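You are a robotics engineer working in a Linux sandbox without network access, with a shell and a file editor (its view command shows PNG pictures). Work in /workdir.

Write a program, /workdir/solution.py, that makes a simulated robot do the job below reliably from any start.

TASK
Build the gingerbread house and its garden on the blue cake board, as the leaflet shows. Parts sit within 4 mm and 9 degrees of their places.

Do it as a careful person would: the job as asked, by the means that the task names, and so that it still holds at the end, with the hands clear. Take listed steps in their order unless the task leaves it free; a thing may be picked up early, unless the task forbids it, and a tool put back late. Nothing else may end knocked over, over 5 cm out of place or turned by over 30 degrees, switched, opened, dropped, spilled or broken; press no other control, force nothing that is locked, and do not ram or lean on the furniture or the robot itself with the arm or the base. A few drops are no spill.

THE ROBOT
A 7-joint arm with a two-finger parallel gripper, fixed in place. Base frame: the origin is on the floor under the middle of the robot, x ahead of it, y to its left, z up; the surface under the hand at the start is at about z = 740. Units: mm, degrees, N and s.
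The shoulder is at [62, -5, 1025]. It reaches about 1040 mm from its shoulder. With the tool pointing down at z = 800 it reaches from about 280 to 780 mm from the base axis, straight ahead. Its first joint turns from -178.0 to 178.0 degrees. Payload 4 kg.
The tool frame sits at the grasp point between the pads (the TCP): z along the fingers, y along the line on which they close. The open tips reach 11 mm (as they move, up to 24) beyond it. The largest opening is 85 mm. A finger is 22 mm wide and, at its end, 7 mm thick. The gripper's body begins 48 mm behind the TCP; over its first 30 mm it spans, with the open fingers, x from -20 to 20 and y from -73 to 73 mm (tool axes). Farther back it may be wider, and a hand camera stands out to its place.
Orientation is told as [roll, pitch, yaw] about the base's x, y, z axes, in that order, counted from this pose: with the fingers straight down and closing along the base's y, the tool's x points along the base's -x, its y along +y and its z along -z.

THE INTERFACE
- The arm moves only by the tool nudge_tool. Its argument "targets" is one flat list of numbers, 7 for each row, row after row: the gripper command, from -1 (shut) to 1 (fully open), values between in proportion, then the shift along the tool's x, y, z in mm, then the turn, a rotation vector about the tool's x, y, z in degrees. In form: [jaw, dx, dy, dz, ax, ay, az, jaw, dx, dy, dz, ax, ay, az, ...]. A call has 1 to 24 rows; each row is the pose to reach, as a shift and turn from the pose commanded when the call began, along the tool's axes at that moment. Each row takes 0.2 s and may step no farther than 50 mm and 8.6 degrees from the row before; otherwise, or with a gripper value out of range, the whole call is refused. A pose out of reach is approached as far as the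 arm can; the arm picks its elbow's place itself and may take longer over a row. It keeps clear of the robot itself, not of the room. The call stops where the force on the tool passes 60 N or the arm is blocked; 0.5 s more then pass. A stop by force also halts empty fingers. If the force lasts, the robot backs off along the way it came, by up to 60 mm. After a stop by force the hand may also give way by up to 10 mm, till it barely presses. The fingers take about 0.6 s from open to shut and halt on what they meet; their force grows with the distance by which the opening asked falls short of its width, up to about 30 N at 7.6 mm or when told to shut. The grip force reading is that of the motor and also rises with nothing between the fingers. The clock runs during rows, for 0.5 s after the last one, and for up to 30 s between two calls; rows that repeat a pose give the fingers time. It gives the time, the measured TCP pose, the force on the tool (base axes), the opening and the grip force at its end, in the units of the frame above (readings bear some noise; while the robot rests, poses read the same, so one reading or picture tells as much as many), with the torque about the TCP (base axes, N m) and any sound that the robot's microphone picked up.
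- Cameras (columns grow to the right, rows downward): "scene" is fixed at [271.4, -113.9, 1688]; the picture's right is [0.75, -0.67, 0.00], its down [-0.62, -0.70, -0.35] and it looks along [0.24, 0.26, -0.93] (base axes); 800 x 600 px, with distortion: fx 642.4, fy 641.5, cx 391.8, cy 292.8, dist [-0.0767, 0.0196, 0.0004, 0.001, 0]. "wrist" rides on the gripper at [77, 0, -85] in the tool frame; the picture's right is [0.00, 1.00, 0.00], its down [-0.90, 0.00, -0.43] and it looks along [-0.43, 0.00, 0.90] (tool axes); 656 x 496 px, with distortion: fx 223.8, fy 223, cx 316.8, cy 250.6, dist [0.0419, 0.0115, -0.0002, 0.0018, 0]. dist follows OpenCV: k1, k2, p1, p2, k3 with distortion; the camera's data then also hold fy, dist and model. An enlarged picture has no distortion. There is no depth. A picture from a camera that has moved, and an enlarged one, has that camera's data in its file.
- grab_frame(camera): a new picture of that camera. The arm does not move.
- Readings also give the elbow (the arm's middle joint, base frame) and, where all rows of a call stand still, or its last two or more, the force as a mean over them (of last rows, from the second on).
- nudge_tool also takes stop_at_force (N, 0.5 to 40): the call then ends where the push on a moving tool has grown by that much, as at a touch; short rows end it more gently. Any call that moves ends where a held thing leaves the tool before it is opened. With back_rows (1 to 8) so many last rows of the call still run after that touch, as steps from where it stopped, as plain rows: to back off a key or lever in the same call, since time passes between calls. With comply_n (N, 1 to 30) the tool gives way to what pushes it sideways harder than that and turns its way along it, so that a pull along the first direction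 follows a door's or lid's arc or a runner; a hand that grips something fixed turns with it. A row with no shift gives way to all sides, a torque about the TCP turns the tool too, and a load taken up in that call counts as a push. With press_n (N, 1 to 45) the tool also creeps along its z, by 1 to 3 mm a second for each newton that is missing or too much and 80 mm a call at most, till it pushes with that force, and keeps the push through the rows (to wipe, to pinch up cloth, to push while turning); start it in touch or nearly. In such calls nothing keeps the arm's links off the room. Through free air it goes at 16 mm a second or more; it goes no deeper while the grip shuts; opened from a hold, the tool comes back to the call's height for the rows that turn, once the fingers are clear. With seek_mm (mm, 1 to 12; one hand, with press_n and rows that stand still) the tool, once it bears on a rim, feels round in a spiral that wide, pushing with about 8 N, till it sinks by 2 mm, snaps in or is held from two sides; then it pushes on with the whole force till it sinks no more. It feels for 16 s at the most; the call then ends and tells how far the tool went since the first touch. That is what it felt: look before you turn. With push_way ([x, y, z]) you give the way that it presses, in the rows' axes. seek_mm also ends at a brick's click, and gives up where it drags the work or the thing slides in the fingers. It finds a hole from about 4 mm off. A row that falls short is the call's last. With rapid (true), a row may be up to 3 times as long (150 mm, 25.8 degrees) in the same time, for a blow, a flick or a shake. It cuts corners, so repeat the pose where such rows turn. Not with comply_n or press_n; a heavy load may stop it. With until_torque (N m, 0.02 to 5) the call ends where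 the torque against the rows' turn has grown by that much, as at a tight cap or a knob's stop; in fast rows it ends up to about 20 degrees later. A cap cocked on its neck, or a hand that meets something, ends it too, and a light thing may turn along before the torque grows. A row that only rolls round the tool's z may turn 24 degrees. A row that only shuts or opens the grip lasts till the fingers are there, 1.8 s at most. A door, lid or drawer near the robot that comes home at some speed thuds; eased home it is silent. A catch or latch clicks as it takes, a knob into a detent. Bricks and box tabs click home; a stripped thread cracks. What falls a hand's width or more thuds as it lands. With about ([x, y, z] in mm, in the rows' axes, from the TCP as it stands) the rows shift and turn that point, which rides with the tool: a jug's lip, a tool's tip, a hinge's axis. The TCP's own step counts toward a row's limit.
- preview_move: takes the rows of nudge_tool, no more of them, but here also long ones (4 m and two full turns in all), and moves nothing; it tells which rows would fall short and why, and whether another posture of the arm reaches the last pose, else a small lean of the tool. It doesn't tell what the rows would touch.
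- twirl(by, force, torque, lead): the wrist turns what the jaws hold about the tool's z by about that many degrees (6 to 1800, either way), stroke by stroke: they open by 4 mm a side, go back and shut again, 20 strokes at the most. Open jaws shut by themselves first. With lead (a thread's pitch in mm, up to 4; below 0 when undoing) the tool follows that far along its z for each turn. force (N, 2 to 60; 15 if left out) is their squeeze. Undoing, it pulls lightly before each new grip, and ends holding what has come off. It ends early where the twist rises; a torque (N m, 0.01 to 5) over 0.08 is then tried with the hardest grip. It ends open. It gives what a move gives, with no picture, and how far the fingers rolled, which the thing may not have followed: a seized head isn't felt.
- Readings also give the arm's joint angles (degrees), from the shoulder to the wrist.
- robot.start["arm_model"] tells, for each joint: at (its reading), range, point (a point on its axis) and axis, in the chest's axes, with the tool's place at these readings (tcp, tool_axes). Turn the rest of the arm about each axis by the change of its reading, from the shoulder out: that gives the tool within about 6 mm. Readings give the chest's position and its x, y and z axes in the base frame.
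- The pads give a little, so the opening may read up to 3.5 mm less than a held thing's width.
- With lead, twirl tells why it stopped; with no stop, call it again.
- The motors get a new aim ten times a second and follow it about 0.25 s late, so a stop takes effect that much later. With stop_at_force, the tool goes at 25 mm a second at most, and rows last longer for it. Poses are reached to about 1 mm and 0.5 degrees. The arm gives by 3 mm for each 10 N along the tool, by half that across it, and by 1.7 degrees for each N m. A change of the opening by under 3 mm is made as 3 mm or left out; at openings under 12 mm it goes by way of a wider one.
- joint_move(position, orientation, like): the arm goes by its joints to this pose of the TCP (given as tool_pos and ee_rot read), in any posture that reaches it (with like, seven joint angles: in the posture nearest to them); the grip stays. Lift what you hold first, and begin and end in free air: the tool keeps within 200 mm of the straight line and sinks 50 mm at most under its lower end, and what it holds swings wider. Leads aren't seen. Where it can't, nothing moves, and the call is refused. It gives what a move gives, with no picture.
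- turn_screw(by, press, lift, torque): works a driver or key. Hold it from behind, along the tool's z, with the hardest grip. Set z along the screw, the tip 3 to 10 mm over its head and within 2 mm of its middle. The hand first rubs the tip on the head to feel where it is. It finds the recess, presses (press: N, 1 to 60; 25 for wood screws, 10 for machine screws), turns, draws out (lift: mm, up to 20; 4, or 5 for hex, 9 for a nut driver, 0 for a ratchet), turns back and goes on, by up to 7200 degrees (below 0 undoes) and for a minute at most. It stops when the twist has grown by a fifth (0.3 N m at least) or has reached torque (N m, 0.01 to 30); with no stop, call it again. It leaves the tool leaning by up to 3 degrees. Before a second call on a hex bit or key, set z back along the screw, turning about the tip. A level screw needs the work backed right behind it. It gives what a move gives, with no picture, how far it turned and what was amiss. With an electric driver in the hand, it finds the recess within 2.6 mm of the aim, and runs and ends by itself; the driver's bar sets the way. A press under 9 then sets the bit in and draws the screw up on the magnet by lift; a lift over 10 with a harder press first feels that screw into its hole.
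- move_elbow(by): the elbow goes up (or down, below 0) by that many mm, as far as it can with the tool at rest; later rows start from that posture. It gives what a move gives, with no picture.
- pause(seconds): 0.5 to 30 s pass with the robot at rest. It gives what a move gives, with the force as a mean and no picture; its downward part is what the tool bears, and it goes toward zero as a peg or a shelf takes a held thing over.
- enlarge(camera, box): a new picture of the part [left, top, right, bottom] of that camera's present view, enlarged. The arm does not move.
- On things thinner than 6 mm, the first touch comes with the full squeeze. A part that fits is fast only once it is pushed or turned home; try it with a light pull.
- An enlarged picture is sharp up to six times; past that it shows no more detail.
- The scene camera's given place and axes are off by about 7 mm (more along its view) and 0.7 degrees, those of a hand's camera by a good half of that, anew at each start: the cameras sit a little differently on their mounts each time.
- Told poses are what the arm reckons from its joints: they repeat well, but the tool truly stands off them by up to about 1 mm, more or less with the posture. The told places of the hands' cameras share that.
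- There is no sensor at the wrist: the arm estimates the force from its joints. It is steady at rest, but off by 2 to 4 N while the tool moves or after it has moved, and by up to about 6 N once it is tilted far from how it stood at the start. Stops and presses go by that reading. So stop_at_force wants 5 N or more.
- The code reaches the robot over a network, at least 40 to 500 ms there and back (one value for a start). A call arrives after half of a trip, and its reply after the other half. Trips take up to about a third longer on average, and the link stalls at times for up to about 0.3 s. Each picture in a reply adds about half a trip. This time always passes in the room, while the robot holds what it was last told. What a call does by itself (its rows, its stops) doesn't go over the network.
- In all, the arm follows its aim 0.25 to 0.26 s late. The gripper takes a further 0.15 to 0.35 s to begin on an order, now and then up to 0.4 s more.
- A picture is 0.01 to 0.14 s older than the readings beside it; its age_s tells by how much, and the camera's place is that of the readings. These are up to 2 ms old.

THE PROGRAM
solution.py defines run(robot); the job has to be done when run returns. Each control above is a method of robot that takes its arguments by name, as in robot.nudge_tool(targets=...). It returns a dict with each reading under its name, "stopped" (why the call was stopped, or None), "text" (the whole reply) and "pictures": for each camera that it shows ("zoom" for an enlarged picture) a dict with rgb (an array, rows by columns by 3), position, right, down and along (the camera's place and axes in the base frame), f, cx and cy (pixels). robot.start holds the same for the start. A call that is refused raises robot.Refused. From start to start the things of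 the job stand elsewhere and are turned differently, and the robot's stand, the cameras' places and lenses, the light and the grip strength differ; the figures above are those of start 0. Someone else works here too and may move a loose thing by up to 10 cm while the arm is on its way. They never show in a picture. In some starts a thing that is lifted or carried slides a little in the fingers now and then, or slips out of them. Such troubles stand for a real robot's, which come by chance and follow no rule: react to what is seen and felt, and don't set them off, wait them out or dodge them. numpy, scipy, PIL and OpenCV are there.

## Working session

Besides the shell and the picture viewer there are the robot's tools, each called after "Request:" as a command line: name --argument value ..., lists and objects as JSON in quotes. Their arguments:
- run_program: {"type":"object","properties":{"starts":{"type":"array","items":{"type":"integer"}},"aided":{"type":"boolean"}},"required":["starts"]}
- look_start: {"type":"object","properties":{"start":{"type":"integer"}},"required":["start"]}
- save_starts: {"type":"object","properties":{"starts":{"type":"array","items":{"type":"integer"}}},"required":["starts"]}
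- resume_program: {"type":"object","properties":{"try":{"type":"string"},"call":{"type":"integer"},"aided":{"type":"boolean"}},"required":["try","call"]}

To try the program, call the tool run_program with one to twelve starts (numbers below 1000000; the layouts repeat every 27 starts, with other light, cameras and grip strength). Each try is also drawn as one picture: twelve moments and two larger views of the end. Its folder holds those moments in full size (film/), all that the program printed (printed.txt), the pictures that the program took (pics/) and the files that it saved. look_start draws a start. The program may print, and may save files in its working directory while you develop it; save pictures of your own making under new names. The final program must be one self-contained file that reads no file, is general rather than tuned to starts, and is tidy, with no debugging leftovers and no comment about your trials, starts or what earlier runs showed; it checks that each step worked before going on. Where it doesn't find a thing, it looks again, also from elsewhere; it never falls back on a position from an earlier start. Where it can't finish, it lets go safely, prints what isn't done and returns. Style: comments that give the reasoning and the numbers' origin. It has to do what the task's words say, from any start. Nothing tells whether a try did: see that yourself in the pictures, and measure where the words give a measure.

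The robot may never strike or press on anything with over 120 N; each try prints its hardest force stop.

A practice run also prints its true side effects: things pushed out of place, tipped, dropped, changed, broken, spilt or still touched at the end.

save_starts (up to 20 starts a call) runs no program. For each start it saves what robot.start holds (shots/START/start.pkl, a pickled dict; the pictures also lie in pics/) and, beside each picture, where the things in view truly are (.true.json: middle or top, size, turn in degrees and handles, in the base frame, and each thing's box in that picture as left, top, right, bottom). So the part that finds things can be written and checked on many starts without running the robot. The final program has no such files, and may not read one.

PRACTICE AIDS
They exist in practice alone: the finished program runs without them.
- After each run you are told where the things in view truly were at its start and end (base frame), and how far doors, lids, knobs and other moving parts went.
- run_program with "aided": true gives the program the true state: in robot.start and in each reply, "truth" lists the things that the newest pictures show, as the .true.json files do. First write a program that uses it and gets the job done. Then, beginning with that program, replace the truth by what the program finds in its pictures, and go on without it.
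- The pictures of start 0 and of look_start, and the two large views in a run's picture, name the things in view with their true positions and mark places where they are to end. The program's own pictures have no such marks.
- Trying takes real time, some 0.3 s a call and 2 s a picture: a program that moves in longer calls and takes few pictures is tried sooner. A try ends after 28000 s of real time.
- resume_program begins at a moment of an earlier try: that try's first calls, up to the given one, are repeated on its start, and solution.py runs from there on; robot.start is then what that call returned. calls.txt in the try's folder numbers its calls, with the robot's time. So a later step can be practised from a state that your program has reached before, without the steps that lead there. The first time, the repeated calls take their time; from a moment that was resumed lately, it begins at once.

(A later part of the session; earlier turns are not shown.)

View /workdir/runs/041_start152/film.png

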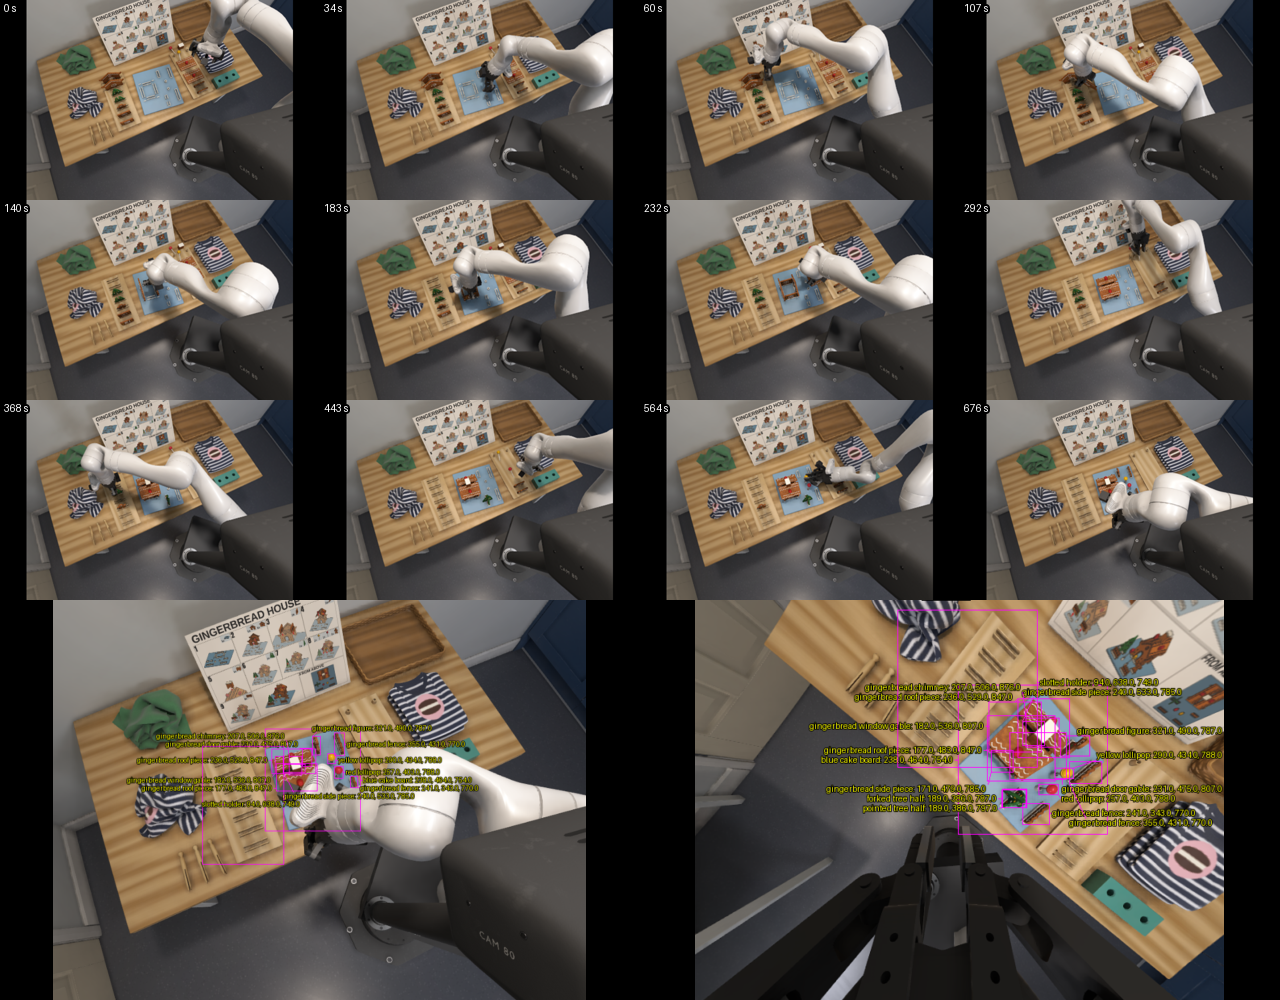

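Request:
run_program --starts '[200,201,202,203,204,205]' --aided true

```text
start 200: the program ran to its end; ended at 577 s after 265 calls; force stops 0; side effects: none; picture: runs/042_start200/film.png
truly, at the start (base frame, mm): blue cake board middle [529.0, 258.0, 754.0], turned -86.0 degrees; gingerbread window gable middle [531.0, 483.0, 803.0], turned -93.0 degrees; gingerbread door gable middle [576.0, 481.0, 803.0], turned -93.0 degrees; gingerbread side piece middle [306.0, 494.0, 781.0], turned -93.0 degrees; gingerbread side piece middle [351.0, 492.0, 781.0], turned -93.0 degrees; gingerbread roof piece middle [416.0, 38.0, 762.0], turned 0.0 degrees; gingerbread roof piece middle [508.0, 37.0, 762.0], turned 0.0 degrees; gingerbread chimney middle [586.0, 37.0, 768.0], turned -90.0 degrees; forked tree half middle [441.0, 487.0, 783.0], turned -93.0 degrees; pointed tree half middle [486.0, 485.0, 793.0], turned -93.0 degrees; gingerbread figure middle [396.0, 490.0, 783.0], turned -93.0 degrees; red lollipop middle [585.0, -11.0, 784.0], turned -90.0 degrees; yellow lollipop middle [587.0, 82.0, 784.0], turned -90.0 degrees; gingerbread fence middle [311.0, 38.0, 766.0], turned -90.0 degrees; gingerbread fence middle [353.0, 38.0, 766.0], turned -90.0 degrees; flat holder middle [451.0, 37.0, 752.0], turned -90.0 degrees
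truly, at the end (base frame, mm): blue cake board middle [529.0, 258.0, 754.0], turned -86.0 degrees; gingerbread window gable middle [620.0, 264.0, 807.0], turned -86.0 degrees; gingerbread door gable middle [542.0, 259.0, 807.0], turned -86.0 degrees; gingerbread roof piece middle [580.0, 299.0, 847.0], turned 93.0 degrees; gingerbread roof piece middle [585.0, 224.0, 847.0], turned 93.0 degrees; gingerbread chimney middle [581.0, 261.0, 875.0], turned -87.0 degrees; forked tree half middle [492.0, 343.0, 787.0], turned -86.0 degrees; pointed tree half middle [492.0, 343.0, 797.0], turned -176.0 degrees; gingerbread figure middle [504.0, 174.0, 787.0], turned -87.0 degrees; red lollipop middle [470.0, 279.0, 788.0], turned -55.0 degrees; yellow lollipop middle [473.0, 231.0, 788.0], turned -56.0 degrees; gingerbread fence middle [427.0, 324.0, 770.0], turned -86.0 degrees; gingerbread fence middle [436.0, 180.0, 770.0], turned -86.0 degrees; slotted holder middle [441.0, 487.0, 749.0], turned -93.0 degrees
right roof: it isn't where it was
All parts are in their places.

start 201: the program ran to its end; ended at 602 s after 276 calls; force stops 0; side effects: none; picture: runs/042_start201/film.png
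truly, at the start (base frame, mm): blue cake board middle [421.0, 309.0, 754.0], turned 179.0 degrees; gingerbread window gable middle [583.0, 540.0, 803.0], turned -84.0 degrees; gingerbread door gable middle [627.0, 545.0, 803.0], turned -84.0 degrees; gingerbread side piece middle [359.0, 516.0, 781.0], turned -84.0 degrees; gingerbread side piece middle [404.0, 521.0, 781.0], turned -84.0 degrees; gingerbread roof piece middle [428.0, 82.0, 762.0], turned 0.0 degrees; gingerbread roof piece middle [520.0, 82.0, 762.0], turned 0.0 degrees; gingerbread chimney middle [644.0, 89.0, 763.0], turned -55.0 degrees; forked tree half middle [493.0, 531.0, 783.0], turned -84.0 degrees; pointed tree half middle [538.0, 535.0, 793.0], turned -84.0 degrees; gingerbread figure middle [448.0, 526.0, 783.0], turned -84.0 degrees; red lollipop middle [597.0, 34.0, 784.0], turned -90.0 degrees; yellow lollipop middle [599.0, 127.0, 784.0], turned -90.0 degrees; gingerbread fence middle [323.0, 82.0, 766.0], turned -90.0 degrees; gingerbread fence middle [365.0, 82.0, 766.0], turned -90.0 degrees; flat holder middle [463.0, 82.0, 752.0], turned -90.0 degrees
truly, at the end (base frame, mm): blue cake board middle [421.0, 309.0, 754.0], turned 179.0 degrees; gingerbread window gable middle [420.0, 219.0, 807.0], turned 179.0 degrees; gingerbread door gable middle [420.0, 297.0, 807.0], turned 179.0 degrees; gingerbread roof piece middle [457.0, 257.0, 847.0], turned 0.0 degrees; gingerbread roof piece middle [383.0, 259.0, 847.0], turned 0.0 degrees; gingerbread chimney middle [420.0, 258.0, 875.0], turned 0.0 degrees; forked tree half middle [509.0, 341.0, 787.0], turned 179.0 degrees; pointed tree half middle [509.0, 341.0, 797.0], turned -90.0 degrees; gingerbread figure middle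 [339.0, 340.0, 787.0], turned 179.0 degrees; red lollipop middle [446.0, 367.0, 788.0], turned -45.0 degrees; yellow lollipop middle [397.0, 368.0, 788.0], turned -60.0 degrees; gingerbread fence middle [494.0, 407.0, 770.0], turned 180.0 degrees; gingerbread fence middle [349.0, 409.0, 770.0], turned 179.0 degrees; flat holder middle [463.0, 82.0, 752.0], turned -90.0 degrees; peg block middle [330.0, -80.0, 760.0], turned -90.0 degrees; folded t-shirt middle [513.0, -103.0, 771.0], turned -89.0 degrees
All parts are in their places.

start 202: the program ran to its end; ended at 827 s after 322 calls; force stops 0; side effects: none; picture: runs/042_start202/film.png
truly, at the start (base frame, mm): blue cake board middle [475.0, 269.0, 754.0], turned 7.0 degrees; gingerbread window gable middle [583.0, 500.0, 803.0], turned -89.0 degrees; gingerbread door gable middle [628.0, 501.0, 803.0], turned -89.0 degrees; gingerbread side piece middle [358.0, 497.0, 781.0], turned -89.0 degrees; gingerbread side piece middle [403.0, 497.0, 781.0], turned -89.0 degrees; gingerbread roof piece middle [478.0, 32.0, 762.0], turned 0.0 degrees; gingerbread roof piece middle [570.0, 32.0, 762.0], turned 0.0 degrees; gingerbread chimney middle [648.0, 32.0, 768.0], turned -90.0 degrees; forked tree half middle [493.0, 499.0, 783.0], turned -89.0 degrees; pointed tree half middle [538.0, 500.0, 793.0], turned -89.0 degrees; gingerbread figure middle [448.0, 498.0, 783.0], turned -89.0 degrees; red lollipop middle [687.0, 106.0, 748.0], turned 37.0 degrees; yellow lollipop middle [650.0, 77.0, 784.0], turned -90.0 degrees; gingerbread fence middle [373.0, 32.0, 766.0], turned -90.0 degrees; gingerbread fence middle [415.0, 32.0, 766.0], turned -90.0 degrees; slotted holder middle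 [493.0, 499.0, 749.0], turned -89.0 degrees
truly, at the end (base frame, mm): blue cake board middle [475.0, 269.0, 754.0], turned 7.0 degrees; gingerbread window gable middle [464.0, 359.0, 807.0], turned -173.0 degrees; gingerbread door gable middle [472.0, 282.0, 807.0], turned -173.0 degrees; gingerbread side piece middle [425.0, 315.0, 785.0], turned -83.0 degrees; gingerbread side piece middle [512.0, 326.0, 785.0], turned -83.0 degrees; gingerbread roof piece middle [431.0, 316.0, 847.0], turned 6.0 degrees; gingerbread roof piece middle [505.0, 324.0, 847.0], turned 6.0 degrees; gingerbread chimney middle [468.0, 321.0, 875.0], turned -174.0 degrees; forked tree half middle [391.0, 226.0, 787.0], turned -173.0 degrees; pointed tree half middle [391.0, 227.0, 797.0], turned -83.0 degrees; gingerbread figure middle [559.0, 249.0, 787.0], turned -173.0 degrees; red lollipop middle [460.0, 207.0, 788.0], turned 151.0 degrees; yellow lollipop middle [505.0, 212.0, 788.0], turned -68.0 degrees; gingerbread fence middle [415.0, 163.0, 770.0], turned -173.0 degrees; gingerbread fence middle [557.0, 180.0, 770.0], turned -173.0 degrees
red lollipop: no grip can move the red lollipop
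All parts are in their places.

start 203: the program ran to its end; ended at 602 s after 281 calls; force stops 0; side effects: none; picture: runs/042_start203/film.png
truly, at the start (base frame, mm): blue cake board middle [583.0, 222.0, 754.0], turned -91.0 degrees; gingerbread window gable middle [641.0, 445.0, 803.0], turned -91.0 degrees; gingerbread door gable middle [686.0, 445.0, 803.0], turned -91.0 degrees; gingerbread side piece middle [416.0, 447.0, 781.0], turned -91.0 degrees; gingerbread side piece middle [461.0, 447.0, 781.0], turned -91.0 degrees; gingerbread roof piece middle [510.0, -6.0, 762.0], turned -3.0 degrees; gingerbread roof piece middle [602.0, -11.0, 762.0], turned -3.0 degrees; gingerbread chimney middle [666.0, -12.0, 768.0], turned 5.0 degrees; forked tree half middle [551.0, 446.0, 783.0], turned -91.0 degrees; pointed tree half middle [596.0, 446.0, 793.0], turned -91.0 degrees; gingerbread figure middle [506.0, 446.0, 783.0], turned -91.0 degrees; red lollipop middle [676.0, -63.0, 784.0], turned -93.0 degrees; yellow lollipop middle [706.0, 39.0, 753.0], turned 152.0 degrees; gingerbread fence middle [405.0, 0.0, 766.0], turned -93.0 degrees; gingerbread fence middle [447.0, -3.0, 766.0], turned -93.0 degrees; folded t-shirt middle [613.0, -203.0, 771.0], turned -89.0 degrees
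truly, at the end (base frame, mm): blue cake board middle [583.0, 222.0, 754.0], turned -91.0 degrees; gingerbread window gable middle [674.0, 220.0, 807.0], turned -91.0 degrees; gingerbread door gable middle [596.0, 222.0, 807.0], turned -91.0 degrees; gingerbread side piece middle [636.0, 265.0, 785.0], turned 179.0 degrees; gingerbread side piece middle [634.0, 178.0, 785.0], turned 179.0 degrees; gingerbread roof piece middle [635.0, 259.0, 847.0], turned 89.0 degrees; gingerbread roof piece middle [633.0, 184.0, 847.0], turned 89.0 degrees; gingerbread chimney middle [634.0, 221.0, 875.0], turned 89.0 degrees; forked tree half middle [553.0, 310.0, 787.0], turned -91.0 degrees; pointed tree half middle [553.0, 310.0, 797.0], turned 179.0 degrees; gingerbread figure middle [551.0, 140.0, 787.0], turned -91.0 degrees; red lollipop middle [526.0, 248.0, 788.0], turned -61.0 degrees; yellow lollipop middle [523.0, 199.0, 788.0], turned 142.0 degrees; gingerbread fence middle [487.0, 296.0, 770.0], turned -91.0 degrees; gingerbread fence middle [483.0, 153.0, 770.0], turned -91.0 degrees; flat holder middle [545.0, -8.0, 752.0], turned -93.0 degrees
All parts are in their places.

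start 204: the program ran to its end; ended at 702 s after 320 calls; force stops 0; side effects: none; picture: runs/042_start204/film.png
truly, at the start (base frame, mm): blue cake board middle [293.0, 524.0, 754.0], turned -43.0 degrees; gingerbread window gable middle [168.0, 729.0, 803.0], turned -46.0 degrees; gingerbread door gable middle [200.0, 760.0, 803.0], turned -46.0 degrees; gingerbread side piece middle [7.0, 571.0, 781.0], turned -46.0 degrees; gingerbread side piece middle [39.0, 603.0, 781.0], turned -46.0 degrees; gingerbread roof piece middle [386.0, 290.0, 762.0], turned 45.0 degrees; gingerbread roof piece middle [451.0, 355.0, 762.0], turned 45.0 degrees; gingerbread chimney middle [506.0, 410.0, 768.0], turned -45.0 degrees; forked tree half middle [104.0, 666.0, 783.0], turned -46.0 degrees; pointed tree half middle [136.0, 697.0, 793.0], turned -46.0 degrees; gingerbread figure middle [72.0, 634.0, 783.0], turned -46.0 degrees; red lollipop middle [539.0, 376.0, 784.0], turned -45.0 degrees; yellow lollipop middle [499.0, 476.0, 752.0], turned 116.0 degrees; gingerbread fence middle [312.0, 216.0, 766.0], turned -45.0 degrees; gingerbread fence middle [342.0, 245.0, 766.0], turned -45.0 degrees; slotted holder middle [104.0, 666.0, 749.0], turned -46.0 degrees
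truly, at the end (base frame, mm): blue cake board middle [293.0, 524.0, 754.0], turned -43.0 degrees; gingerbread window gable middle [356.0, 590.0, 807.0], turned -43.0 degrees; gingerbread door gable middle [303.0, 533.0, 807.0], turned -43.0 degrees; gingerbread side piece middle [297.0, 592.0, 785.0], turned -134.0 degrees; gingerbread roof piece middle [303.0, 588.0, 847.0], turned 137.0 degrees; gingerbread roof piece middle [357.0, 536.0, 847.0], turned 137.0 degrees; gingerbread chimney middle [330.0, 562.0, 875.0], turned 137.0 degrees; forked tree half middle [208.0, 561.0, 787.0], turned -43.0 degrees; pointed tree half middle [209.0, 561.0, 797.0], turned -134.0 degrees; gingerbread figure middle [333.0, 446.0, 787.0], turned -44.0 degrees; red lollipop middle [235.0, 500.0, 788.0], turned 2.0 degrees; yellow lollipop middle [269.0, 465.0, 788.0], turned 74.0 degrees; gingerbread fence middle [174.0, 503.0, 770.0], turned 137.0 degrees; gingerbread fence middle [278.0, 404.0, 770.0], turned 137.0 degrees
yellow lollipop: the arm was stopped: stopped in row 5: the held thing left the tool; the commanded pose is now the measured one
All parts are in their places.

start 205: the program ran to its end; ended at 789 s after 381 calls; force stops 0; side effects: none; picture: runs/042_start205/film.png
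truly, at the start (base frame, mm): blue cake board middle [537.0, 121.0, 754.0], turned -88.0 degrees; gingerbread window gable middle [603.0, 338.0, 803.0], turned -90.0 degrees; gingerbread door gable middle [648.0, 338.0, 803.0], turned -90.0 degrees; gingerbread side piece middle [378.0, 338.0, 781.0], turned -90.0 degrees; gingerbread side piece middle [423.0, 338.0, 781.0], turned -90.0 degrees; gingerbread roof piece middle [496.0, -112.0, 762.0], turned 1.0 degrees; gingerbread roof piece middle [588.0, -110.0, 762.0], turned 1.0 degrees; gingerbread chimney middle [666.0, -109.0, 768.0], turned -89.0 degrees; forked tree half middle [513.0, 338.0, 783.0], turned -90.0 degrees; pointed tree half middle [558.0, 338.0, 793.0], turned -90.0 degrees; gingerbread figure middle [468.0, 338.0, 783.0], turned -90.0 degrees; red lollipop middle [666.0, -157.0, 784.0], turned -89.0 degrees; yellow lollipop middle [667.0, -64.0, 784.0], turned -89.0 degrees; gingerbread fence middle [391.0, -114.0, 766.0], turned -89.0 degrees; gingerbread fence middle [433.0, -113.0, 766.0], turned -89.0 degrees; slotted holder middle [513.0, 338.0, 749.0], turned -90.0 degrees
truly, at the end (base frame, mm): blue cake board middle [537.0, 121.0, 754.0], turned -88.0 degrees; gingerbread window gable middle [629.0, 124.0, 807.0], turned -88.0 degrees; gingerbread door gable middle [550.0, 121.0, 807.0], turned -88.0 degrees; gingerbread side piece middle [589.0, 167.0, 785.0], turned -178.0 degrees; gingerbread side piece middle [592.0, 79.0, 785.0], turned -178.0 degrees; gingerbread roof piece middle [588.0, 160.0, 847.0], turned -88.0 degrees; gingerbread roof piece middle [591.0, 85.0, 847.0], turned 92.0 degrees; gingerbread chimney middle [589.0, 123.0, 876.0], turned 92.0 degrees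; forked tree half middle [502.0, 208.0, 787.0], turned -88.0 degrees; pointed tree half middle [503.0, 208.0, 797.0], turned -178.0 degrees; gingerbread figure middle [509.0, 37.0, 787.0], turned -88.0 degrees; red lollipop middle [477.0, 142.0, 788.0], turned 159.0 degrees; yellow lollipop middle [483.0, 94.0, 788.0], turned -102.0 degrees; gingerbread fence middle [437.0, 189.0, 770.0], turned 92.0 degrees; gingerbread fence middle [441.0, 45.0, 770.0], turned 92.0 degrees; slotted holder middle [513.0, 338.0, 749.0], turned -90.0 degrees
red lollipop: it isn't where it was
red lollipop: it has missed its socket
All parts are in their places.
```

```bash
cd /workdir && N=25 python dev/sum.py runs/042_* ; grep -v "   arm" runs/042_start202/log.txt | grep -i "red lollipop\|SETBACK" | cut -c1-190
```

```text
== runs/042_start200 plans 15 end [576/84]
   259 SETBACK right roof it isn't where it was
== runs/042_start201 plans 14 end [602/85]

== runs/042_start202 plans 16 end [826/334]
   426 plan red lollipop 12.96 board w 21.65 tilts 43.49 45.00
   462 red lollipop: hold q0.93/0.80 s0.35 n28 [ true-est [ 0.3  2.1 -2.7] tilt 10/1 yaw 160.0
   464 red lollipop: hold q0.91/0.35 s0.37 n30 [ true-est [-0.1  1.8 -2.9] tilt 10/0 yaw 159.0
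   469 red lollipop: hold q0.87/0.68 s0.36 n29 [ true-est [ 0.7  2.  -2.2] tilt 10/0 yaw 160.0
   488 red lollipop: left 14.91 101.76 TRUE [ -6.7   4.3 -17.5] tilt 102
   498 SETBACK red lollipop no grip can move the red lollipop
   552 plan red lollipop 21.83 flat holder w 4 tilts 12.99 9.08
== runs/042_start203 plans 15 end [601/105]
   412 plan yellow lollipop 13.84 flat holder w 22.00 tilts 5.09 19.08
== runs/042_start204 plans 16 end [702/112]
   262 right roof: hold q0.78/0.06 s0.54 n117  true-est [-0.7  0.7  1.2] tilt 38/36 yaw 136.
   262 slid q0.98/0.94 s0.74 n116 [-1.62  0.33  0.05  0.06 -0.76 -0.05] true-est [1.  0.8 1.4] tilt 38/38 yaw 136.0/136
   415 plan yellow lollipop 14.62 flat holder w 21.71 tilts 8.76 24.23
   438    arm [514.0, 481.3, 841.3] [-4.9, 7.2, 179.0] o19.5 g0.1 F[0.8, 1.8, -0.5] q[54, 52, 15, 64, -12, 57, -41] stopped in row 5: the held thing left the
   438 SETBACK yellow lollipop the arm was stopped: stopped in row 5: the held thing left the tool; the commanded pose is now the measured one
   438 yellow lollipop: hold q0.13/0.06 s0.04 n36 [ true-est [-71.   -7.5   4.7] tilt 91/91 yaw 1
   466 plan yellow lollipop 16.00 flat holder w 21.71 tilts 8.62 24.23
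== runs/042_start205 plans 18 end [789/125]
   342 forked tree half: left 5.05 7.24 TRUE [-1.1 -0.2  3. ] tilt 7
   429 red lollipop: hold q0.96/0.88 s0.50 n85 [ true-est [ 3.  -1.   2.9] tilt 2/1 yaw -58.0/
   452 SETBACK red lollipop it isn't where it was
   476 plan red lollipop 14.52 flat holder w 22.00 tilts 4.93 19.08
   529 plan red lollipop 7.32 board w 22.60 tilts 25.02 55.00
   555 red lollipop: hold q0.84/0.69 s0.42 n51 [ true-est [-0.3  2.   1.2] tilt 0/5 yaw 33.0/1
   557 red lollipop: hold q0.88/0.78 s0.45 n43 [ true-est [-0.5  2.4  0.6] tilt 4/1 yaw 33.0/1
   560 red lollipop: hold q0.83/0.62 s0.33 n33 [ true-est [0.4 2.3 4. ] tilt 6/1 yaw 32.0/137
   560 slid q0.87/0.75 s0.47 n54 [ 2.74  0.65 -5.56 -1.7  -1.41 -2.35] true-est [-2.8  1.2 -2.1] tilt 6/5 yaw 32.0/136
   560 SETBACK red lollipop it has missed its socket
   580 red lollipop: hold q0.79/0.33 s0.50 n56 [ true-est [-0.7  0.1 -2.5] tilt 78/78 yaw 44.0
   597 plan red lollipop 7.60 board w 22.60 tilts 24.88 55.00
[83/25] confirm red lollipop q0.01/0.00 s0.01 n251 at [647.7 -14.7 807. ] ypr [ 0.  -0.1 -0.1]
[83/28] search red lollipop q0.98/0.97 s0.85 n371 at [701.   87.7 751. ] ypr [-40.1  82.3  11.4] true-est [-0.   0.4  0.2] tilt 80/82 yaw 37.0/-40
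[426/62] study red lollipop q0.92/0.83 s0.73 n219 at [701.   87.2 752. ] ypr [127.6 -80.   -0.1] true-est [ 0.2 -0.3 -0.3] tilt 80/80 yaw 37.0/128
[426/74] plan red lollipop 12.96 board w 21.65 tilts 43.49 45.00
[443/74] confirm red lollipop q0.81/0.34 s0.54 n98 at [700.7  86.9 751.7] ypr [127.5 -80.2  -0.3]
[475/76] MOVED red lollipop [451.0, 212.0, 770.0] -122.00 102 pic 63
[480/77] study red lollipop q0.21/0.09 s0.05 n166 at [457.7 202.1 812.9] ypr [-98.2   6.8  -1.1] true-est [ -3.7  -7.2 -20.3] tilt 102/7 yaw -122.0/-98
[488/80] study red lollipop q0.18/0.08 s0.11 n353 at [452.7 200.3 811.8] ypr [-98.1   6.8   3.3] true-est [ -6.3  -5.8 -19.1] tilt 102/8 yaw -122.0/-98
[488/81] search red lollipop q0.97/0.94 s0.78 n336 at [438.1 228.8 765.9] ypr [-91.5  75.3 143.5] true-est [ 0.2 -0.6  1.9] tilt 102/102 yaw -122.0/-92
[498/82] study red lollipop q0.98/0.96 s0.76 n226 at [438.1 228.9 765.6] ypr [125.9 -78.2 180. ] true-est [-0.   0.6  1.7] tilt 102/102 yaw -122.0/126
[498/223] SETBACK red lollipop no grip can move the red lollipop
[539/226] confirm red lollipop q0.98/0.90 s0.76 n352 at [437.6 229.9 765.9] ypr [ 125.8  -78.3 -180. ]
[552/227] study red lollipop q0.98/0.93 s0.75 n223 at [437.7 229.8 765.8] ypr [ 125.6  -77.  -179.9] true-est [-0.9  0.4  0.9] tilt 102/103 yaw -122.0/126
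[552/265] plan red lollipop 21.83 flat holder w 4 tilts 12.99 9.08
[586/317] confirm red lollipop q1.00/1.00 s0.68 n97 at [438.  229.8 765.4] ypr [ 125.7  -78.9 -179.9]
[608/317] MOVED red lollipop [500.0, 31.0, 757.0] 72.00 80 pic 77
[614/318] study red lollipop q0.91/0.81 s0.54 n212 at [522.3  31.1 762.6] ypr [179.3 -79.7   1.3] true-est [-1.5 -0.2  0.5] tilt 80/80 yaw 72.0/179
[620/319] study red lollipop q0.88/0.81 s0.62 n219 at [522.5  31.1 762.4] ypr [-179.5  -79.2    0.1] true-est [-1.1 -0.1  0.3] tilt 80/79 yaw 72.0/-179
[620/320] plan red lollipop 6.38 board w 22.60 tilts 24.21 55.00
[629/320] confirm red lollipop q0.92/0.74 s0.56 n99 at [522.7  30.5 762. ] ypr [-179.4  -80.    -0.5]
[658/321] MOVED red lollipop [459.0, 207.0, 788.0] 151.00 5 pic 85
[663/322] study red lollipop q0.97/0.94 s0.64 n158 at [461.2 204.5 811.4] ypr [-52.8   4.8  -1.5] true-est [-1.3  0.4 -0.2] tilt 5/5 yaw 151.0/-53
[826/333] confirm red lollipop q0.94/0.85 s0.65 n240 at [460.7 205.6 811.8] ypr [144.4  -5.6   2.1]
```

```bash
cd /workdir && awk -F'[][/]' '$2>=426 && $2<=480' runs/042_start202/log.txt | cut -c1-200; echo; awk -F'[][/]' '$2>=395 && $2<=452' runs/042_start205/log.txt | cut -c1-200
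```

```text
[426/62]    arm [609.6, 87.2, 841.8] [-0.2, -19.8, 140.2] o17.6 g0.0 F[0.5, 1.6, 1.3] q[4, 55, 5, 60, -17, 81, -35]   [ 0.34  0.22 -0.33  0.13  0.2  -0.19]
[426/62] study red lollipop q0.92/0.83 s0.73 n219 at [701.   87.2 752. ] ypr [127.6 -80.   -0.1] true-est [ 0.2 -0.3 -0.3] tilt 80/80 yaw 37.0/128
[426/74] plan red lollipop 12.96 board w 21.65 tilts 43.49 45.00
[443/74]    arm [705.6, 47.5, 802.4] [-0.9, -43.5, 97.5] o27.5 g0.2 F[0.4, -1.0, 3.0] q[-14, 72, 0, 42, -41, 86, -58]   [ 0.27 -0.11 -0.28  0.26 -0.02  0.01]
[443/74] confirm red lollipop q0.81/0.34 s0.54 n98 at [700.7  86.9 751.7] ypr [127.5 -80.2  -0.3]
[443/74] take true-est [ 0.3 -0.6 -0.3] tilt 80/80 yaw 37.0/127
[447/74]    arm [701.9, 77.8, 770.2] [-0.9, -43.1, 97.5] o27.5 g0.0 F[0.4, -2.5, 4.1] q[-11, 73, 0, 46, -41, 80, -57]   [-0.09 -0.29 -0.89  0.05  0.55 -0.26]
[448/74]    arm [701.8, 77.9, 770.7] [-1.0, -43.4, 97.6] o20.4 g0.8 F[0.6, -2.2, 5.2] q[-12, 73, 0, 46, -41, 80, -57]   [-0.49 -0.15 -1.    0.07  0.12 -0.31]
[448/74] pinch 21.65 2.00 20.40 0.80
[449/75]    arm [701.5, 78.1, 770.4] [-0.5, -43.2, 97.0] o27.9 g0.2 F[1.5, -2.6, 4.3] q[-11, 73, 0, 46, -41, 80, -57]   [-0.36  0.16 -0.34 -0.02  0.31  0.15]
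[451/75]    arm [701.4, 78.1, 770.1] [-0.9, -43.1, 97.4] o20.4 g2.3 F[0.5, -1.5, 5.1] q[-11, 73, 0, 46, -41, 80, -57]   [-0.09  0.23 -0.05  0.11  0.39 -0.16]
[451/75] pinch 21.65 2.50 20.40 2.30
[455/75]    arm [575.9, 137.3, 869.6] [-43.2, -12.7, -179.7] o20.4 g2.3 F[1.1, -2.2, -0.3] q[-16, 53, -17, 78, -31, 70, 15]   [ 0.44 -0.14  0.16  0.05  0.17 -0.15]
[459/75]    arm [459.6, 191.7, 855.7] [-35.6, 30.5, -123.1] o20.4 g2.3 F[1.0, 0.3, 2.5] q[-25, 51, -38, 98, -18, 53, 75]   [ 0.3  -0.59  0.33  0.07  0.    0.1 ]
[462/75]    arm [459.9, 191.4, 855.8] [-35.6, 30.5, -123.1] o20.4 g2.5 F[1.5, -0.3, 2.1] q[-3, 44, -2, 99, -44, 66, 98]   [ 0.21 -0.21 -0.08  0.07  0.    0.1 ]
[462/75] hold q0.93/0.80 s0.35 n28 [-0.52 -0.25  0.73 -0.29 -1.7   0.42] true-est [ 0.3  2.1 -2.7] tilt 10/1 yaw 160.0/-98
[462/75] board q0.92/0.85 s0.55 n365 at [474.4 268.  753.9] ypr [ 7.  0. -0.]
[464/75]    arm [460.4, 190.2, 842.2] [-36.0, 31.7, -123.7] o20.4 g2.4 F[0.3, -0.5, 2.5] q[-5, 46, -3, 100, -45, 64, 101]   [-0.12  0.31  0.08 -0.04  0.15  0.07]
[464/75] hold q0.91/0.35 s0.37 n30 [-0.54 -0.17  0.75 -0.38 -1.59  0.34] true-est [-0.1  1.8 -2.9] tilt 10/0 yaw 159.0/-98
[464/75] board q0.92/0.86 s0.59 n361 at [474.6 268.  754.1] ypr [6.9 0.  0. ]
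[464/75] off by 0.35 0.27
[467/75]    arm [460.4, 190.4, 841.1] [-36.0, 31.7, -123.7] o20.4 g3.0 F[0.8, 0.0, 3.6] q[-5, 46, -3, 100, -45, 64, 101]   [-0.16  0.27  0.35 -0.11  0.25 -0.02]
[469/75]    arm [460.7, 190.0, 830.7] [-35.9, 31.7, -123.7] o20.4 g3.2 F[2.3, -0.5, 2.8] q[-5, 48, -4, 100, -46, 63, 102]   [-0.19  0.5  -0.14 -0.21  0.25 -0.02]
[469/76] hold q0.87/0.68 s0.36 n29 [-0.53 -0.18  0.76 -0.57 -1.85  0.3 ] true-est [ 0.7  2.  -2.2] tilt 10/0 yaw 160.0/-98
[472/76]    arm [460.6, 190.9, 823.7] [-36.6, 31.9, -124.0] o20.4 g2.8 F[0.6, 0.2, 6.4] q[-4, 49, -3, 100, -47, 63, 103]   [ 1.6  -0.89 -0.96  0.15  0.3   0.03]
[472/76] seated 2.54 0.32
[473/76]    arm [459.8, 190.1, 821.4] [-36.6, 31.9, -124.0] o27.9 g0.0 F[-0.5, 0.1, 2.3] q[-4, 49, -3, 100, -47, 63, 103]   [-1.44 -0.08  0.51  0.14  0.28  0.02]
[475/76]    arm [471.6, 160.0, 852.6] [-36.6, 32.0, -124.0] o27.9 g0.0 F[0.8, -0.7, 0.3] q[-7, 46, -2, 97, -43, 69, 101]   [-0.02 -0.17  0.48  0.13  0.34 -0.04]
[475/76] MOVED red lollipop [451.0, 212.0, 770.0] -122.00 102 pic 63
[480/76]    arm [441.3, 135.2, 849.9] [-0.1, 0.1, -40.2] o27.9 g0.0 F[-0.4, 2.4, 0.2] q[19, 28, -1, 111, 0, 41, 120]   [-0.2   0.5   0.36  0.1   0.1   0.2 ]
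[480/76] board q0.86/0.75 s0.50 n395 at [474.5 268.2 754.1] ypr [ 6.9 -0.   0. ]
[480/76] board q0.62/0.41 s0.33 n121 at [474.4 268.5 754. ] ypr [ 6.9  0.  -0. ]
[480/77] study red lollipop q0.21/0.09 s0.05 n166 at [457.7 202.1 812.9] ypr [-98.2   6.8  -1.1] true-est [ -3.7  -7.2 -20.3] tilt 102/7 yaw -122.0/-98
[480/77]   candidate q0.00/0.00 s0.00 n0 at [421.  244.  732.5] ypr [99.9 24.8 -4. ] -56.76
[480/77]   candidate q0.00/0.00 s0.00 n0 at [421.7 243.5 733.8] ypr [64.4 13.1 -6.7] -58.94
[480/77]   candidate q0.00/0.00 s0.00 n0 at [423.4 242.1 737.1] ypr [94. 29. -7.] -49.96
[480/77]   candidate q0.00/0.00 s0.00 n0 at [423.7 241.6 738.3] ypr [69.4 11.7 -3. ] -54.93

[395/61]    arm [502.5, 207.5, 928.5] [-0.1, 0.0, -178.4] o6.9 g2.1 F[0.9, 0.2, 3.1] q[26, 30, 2, 88, -1, 62, -22]   [-0.18  0.33  0.07 -0.12 -0.01 -0.05]
[395/61] hold q0.98/0.95 s0.63 n40 [-0.46  0.23 -0.59 -0.13 -0.06 -0.25] true-est [-0.1  0.1  0.4] tilt 0/0 yaw -178.0/2
[395/61] board q0.82/0.54 s0.56 n529 at [537.4 121.2 754. ] ypr [-88.1   0.    0. ]
[395/61] confirm forked tree half q0.93/0.70 s0.42 n50 at [503.2 207.9 754.8] ypr [92.  -0.1 -0.3]
[398/61]    arm [502.9, 207.8, 889.1] [-0.1, -0.1, -178.4] o6.9 g2.2 F[0.4, 2.7, 2.6] q[26, 33, 2, 91, -1, 56, -22]   [-0.44  0.21  0.36 -0.03 -0.16  0.01]
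[398/61] hold q0.99/0.97 s0.46 n19 [-0.5   0.24 -0.58 -0.16 -0.08 -0.28] true-est [-0.3  0.   0.6] tilt 0/0 yaw -178.0/2
[398/61] board q0.80/0.46 s0.54 n378 at [537.1 121.1 753.9] ypr [-88.2   0.    0. ]
[398/61] confirm forked tree half q0.90/0.57 s0.53 n55 at [503.  207.8 754.7] ypr [92.  -0.1 -0.2]
[398/61] off by 0.77 0.19
[401/61]    arm [503.5, 208.3, 848.8] [-0.1, -0.1, -178.4] o6.9 g2.4 F[1.0, 0.3, 1.3] q[26, 37, 2, 94, -2, 50, -22]   [ 0.27 -0.39 -0.02 -0.06 -0.18 -0.04]
[401/61] seated 0.70 0.19
[402/61]    arm [503.6, 208.3, 848.8] [-0.1, 0.0, -178.4] o18.1 g0.1 F[1.1, 0.3, 1.3] q[26, 36, 2, 94, -2, 50, -22]   [ 0.31 -0.31 -0.02 -0.06 -0.07 -0.04]
[404/61]    arm [502.9, 207.7, 893.9] [-0.1, 0.0, -178.4] o18.1 g0.0 F[0.7, 1.7, 0.4] q[26, 33, 2, 91, -1, 56, -22]   [-0.42  0.21 -0.12 -0.05 -0.06 -0.04]
[404/61] MOVED pointed tree half [503.0, 208.0, 797.0] -178.00 0 pic 62
[408/62]    arm [427.0, 223.0, 886.9] [-0.1, -19.9, -140.1] o17.6 g0.0 F[0.1, 0.2, 2.6] q[29, 40, -7, 83, 6, 77, 2]   [-0.42  0.58 -0.06  0.13  0.1   0.09]
[408/62] board q0.83/0.54 s0.57 n416 at [537.2 121.1 754. ] ypr [-88.2  -0.    0. ]
[408/62] board q0.77/0.13 s0.46 n87 at [537.4 120.8 754. ] ypr [-88.2  -0.   -0. ]
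[408/63] study pointed tree half q0.97/0.72 s0.74 n111 at [503.  208.2 753.4] ypr [ 2.1 -0.2 -0.2] true-est [ 0.1 -0.4  0.6] tilt 0/0 yaw -178.0/2
[408/63] left 0.99 0.37 TRUE [-0.   0.8  0. ] tilt 0
[408/63] plan red lollipop 0.00 board w 22 tilts 2.41 0.00
[414/64]    arm [664.3, -160.3, 867.2] [-2.4, 0.3, 165.9] o32.8 g0.0 F[-0.4, 1.2, 1.8] q[-14, 52, 6, 59, -7, 70, 6]   [-0.08  0.47  0.48  0.02 -0.09 -0.07]
[414/64] confirm red lollipop q0.85/0.82 s0.53 n78 at [ 664.6 -157.7  807.1] ypr [ 0.8 -1.1  2.9]
[414/64] take true-est [ 1.  -0.5  0.3] tilt 3/3 yaw -89.0/1
[417/64]    arm [664.4, -158.3, 823.3] [-3.0, 0.2, 165.9] o32.8 g0.1 F[-1.2, -0.7, 2.3] q[-14, 54, 5, 62, -8, 64, 6]   [ 0.05 -0.22 -0.43 -0.07 -0.14 -0.06]
[418/64]    arm [664.5, -158.3, 823.5] [-3.0, 0.2, 165.9] o22.4 g3.4 F[-1.2, -0.6, 2.7] q[-14, 54, 5, 62, -8, 64, 6]   [ 0.14 -0.21 -0.54 -0.07 -0.13 -0.06]
[418/64] pinch 22 2.00 22.40 3.40
[422/64]    arm [478.3, 143.0, 860.7] [0.0, 0.0, -163.2] o22.4 g3.7 F[0.0, 1.3, 1.7] q[16, 31, -3, 103, 2, 46, -4]   [-0.24  0.46  0.72  0.07  0.14  0.1 ]
[422/64] hold q0.99/0.97 s0.71 n96 [-0.22  0.41  0.31 -0.26  0.73  0.05] true-est [ 0.  -0.3 -0. ] tilt 2/1 yaw -58.0/32
[422/64] board q0.83/0.63 s0.53 n640 at [537.3 121.  753.8] ypr [-88.2   0.    0. ]
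[425/64]    arm [478.5, 143.5, 847.5] [-0.4, -0.5, -163.2] o22.4 g4.2 F[0.3, 0.2, 3.3] q[16, 32, -4, 103, 2, 45, -4]   [-0.39 -0.02  0.61  0.14  0.23  0.08]
[425/64] hold q0.96/0.86 s0.66 n90 [-0.31  0.42  0.39 -0.32 -0.33  0.06] true-est [ 0.9 -0.4  0.8] tilt 1/1 yaw -58.0/32
[425/65] board q0.79/0.58 s0.50 n599 at [537.2 121.2 753.7] ypr [-88.2   0.    0. ]
[425/65] off by 0.82 0.84
[427/65]    arm [479.2, 144.2, 847.5] [-0.3, 0.6, -163.2] o22.4 g3.5 F[0.6, -0.2, 3.1] q[16, 32, -3, 104, 2, 44, -4]   [ 0.7  -0.31 -0.3  -0.02  0.27  0.05]
[429/65]    arm [479.0, 143.7, 838.3] [-0.1, 0.3, -163.1] o22.0 g5.4 F[0.0, 0.4, 7.3] q[16, 33, -3, 104, 2, 42, -4]   [ 0.37  0.11 -1.7  -0.22 -0.03 -0.05]
[429/65] hold q0.96/0.88 s0.50 n85 [-1.98  0.43 -0.25  0.1  -1.71  0.12] true-est [ 3.  -1.   2.9] tilt 2/1 yaw -58.0/32
[431/65]    arm [481.0, 144.2, 828.0] [0.1, 1.9, -163.0] o22.0 g5.4 F[-0.1, 2.0, 6.2] q[17, 33, -3, 106, 3, 38, -4]   [ 1.15  0.35 -1.07  0.    0.19 -0.09]
[431/65] seated 1.95 0.19
[432/65]    arm [480.8, 144.1, 827.9] [0.1, 1.7, -163.0] o32.8 g0.1 F[-0.5, 2.1, 1.4] q[17, 33, -3, 106, 3, 39, -4]   [ 0.49  0.32 -0.63  0.   -0.02 -0.08]
[434/65]    arm [478.5, 144.0, 871.0] [0.1, 1.8, -163.0] o32.8 g0.2 F[-0.8, 1.1, 1.2] q[16, 29, -3, 104, 2, 46, -4]   [-0.54 -0.25  1.35  0.    0.08 -0.07]
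[434/65] MOVED red lollipop [446.0, 125.0, 767.0] -60.00 95 pic 68
[438/65]    arm [379.1, 142.5, 857.8] [0.1, 0.0, 140.1] o32.8 g0.0 F[0.6, 0.3, 1.8] q[33, 22, 11, 121, -7, 38, -57]   [-0.17 -0.28  0.79 -0.1   0.   -0.1 ]
[438/66] board q0.84/0.70 s0.54 n608 at [537.2 120.9 753.9] ypr [-88.2  -0.    0. ]
[438/66] board q0.76/0.54 s0.41 n103 at [537.2 121.  754. ] ypr [-88.2   0.    0. ]
[438/66] study red lollipop q0.21/0.06 s0.10 n146 at [474.5 139.7 812. ] ypr [31.9 -5.5  0.9] true-est [-36.2   1.9 -18.3] tilt 95/6 yaw -60.0/32
[438/67]   candidate q0.65/0.25 s0.20 n32 at [402.7 103.7 732.8] ypr [-149.7   80.5    0.5] -15.80
[438/67]   candidate q0.63/0.13 s0.18 n31 at [403.9 104.6 734.4] ypr [-139.1   34.7    4.5] -50.35
[438/67]   candidate q0.65/0.31 s0.22 n30 at [409.2 106.8 741.9] ypr [-152.8   67.1   -2.5] -19.06
[438/67]   candidate q0.60/0.29 s0.19 n30 at [406.3 105.5 737.7] ypr [-144.4   46.5    2.8] -39.64
[443/67]    arm [390.1, 137.1, 868.1] [6.7, -7.7, -169.5] o32.8 g0.0 F[0.5, -0.4, 1.1] q[26, 27, 0, 110, 5, 53, -19]   [-0.93 -0.04  0.87 -0.24 -0.05  0.12]
[446/67]    arm [402.8, 132.5, 878.8] [0.0, -20.0, -120.2] o32.8 g0.0 F[3.1, 1.3, 3.1] q[22, 33, -10, 100, 16, 66, 19]   [ 0.46 -0.43  0.97  0.07  0.    0.19]
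[450/67]    arm [444.1, 137.6, 873.3] [-0.7, -15.7, 174.8] o32.8 g0.0 F[-0.1, 1.3, 2.5] q[16, 35, 1, 94, -7, 66, -16]   [ 0.61  0.09  0.43  0.12 -0.15  0.12]
[452/67]    arm [477.9, 142.2, 869.8] [-0.1, -19.9, 119.9] o32.8 g0.1 F[-0.7, -0.2, 0.8] q[12, 35, 10, 98, -27, 60, -48]   [ 0.   -0.26 -0.03  0.13  0.1   0.09]
[452/67] board q0.87/0.42 s0.40 n122 at [537.6 121.  754. ] ypr [-88.2   0.   -0. ]
[452/68] board q0.72/0.21 s0.48 n287 at [537.2 120.8 753.9] ypr [-88.2  -0.    0. ]
[452/69] study red lollipop q0.10/0.00 s0.05 n337 at [474.7 139.7 811.9] ypr [31.9 -6.1  1.1] true-est [-36.7   1.9 -17.9] tilt 95/6 yaw -60.0/32
[452/70]   candidate q0.53/0.29 s0.20 n32 at [397.4 101.8 724.7] ypr [-144.6   45.6    3.7] -53.26
[452/70]   candidate q0.58/0.38 s0.20 n31 at [399.8 102.9 728. ] ypr [-134.3   55.9   14.2] -41.51
[452/70]   candidate q0.55/0.13 s0.21 n32 at [402.6 103.5 732.1] ypr [-145.5   37.8    2.5] -50.88
[452/70]   candidate q0.63/0.22 s0.21 n33 at [403.1 103.7 733. ] ypr [-125.7   20.6    4.7] -58.03
[452/70] SETBACK red lollipop it isn't where it was
```

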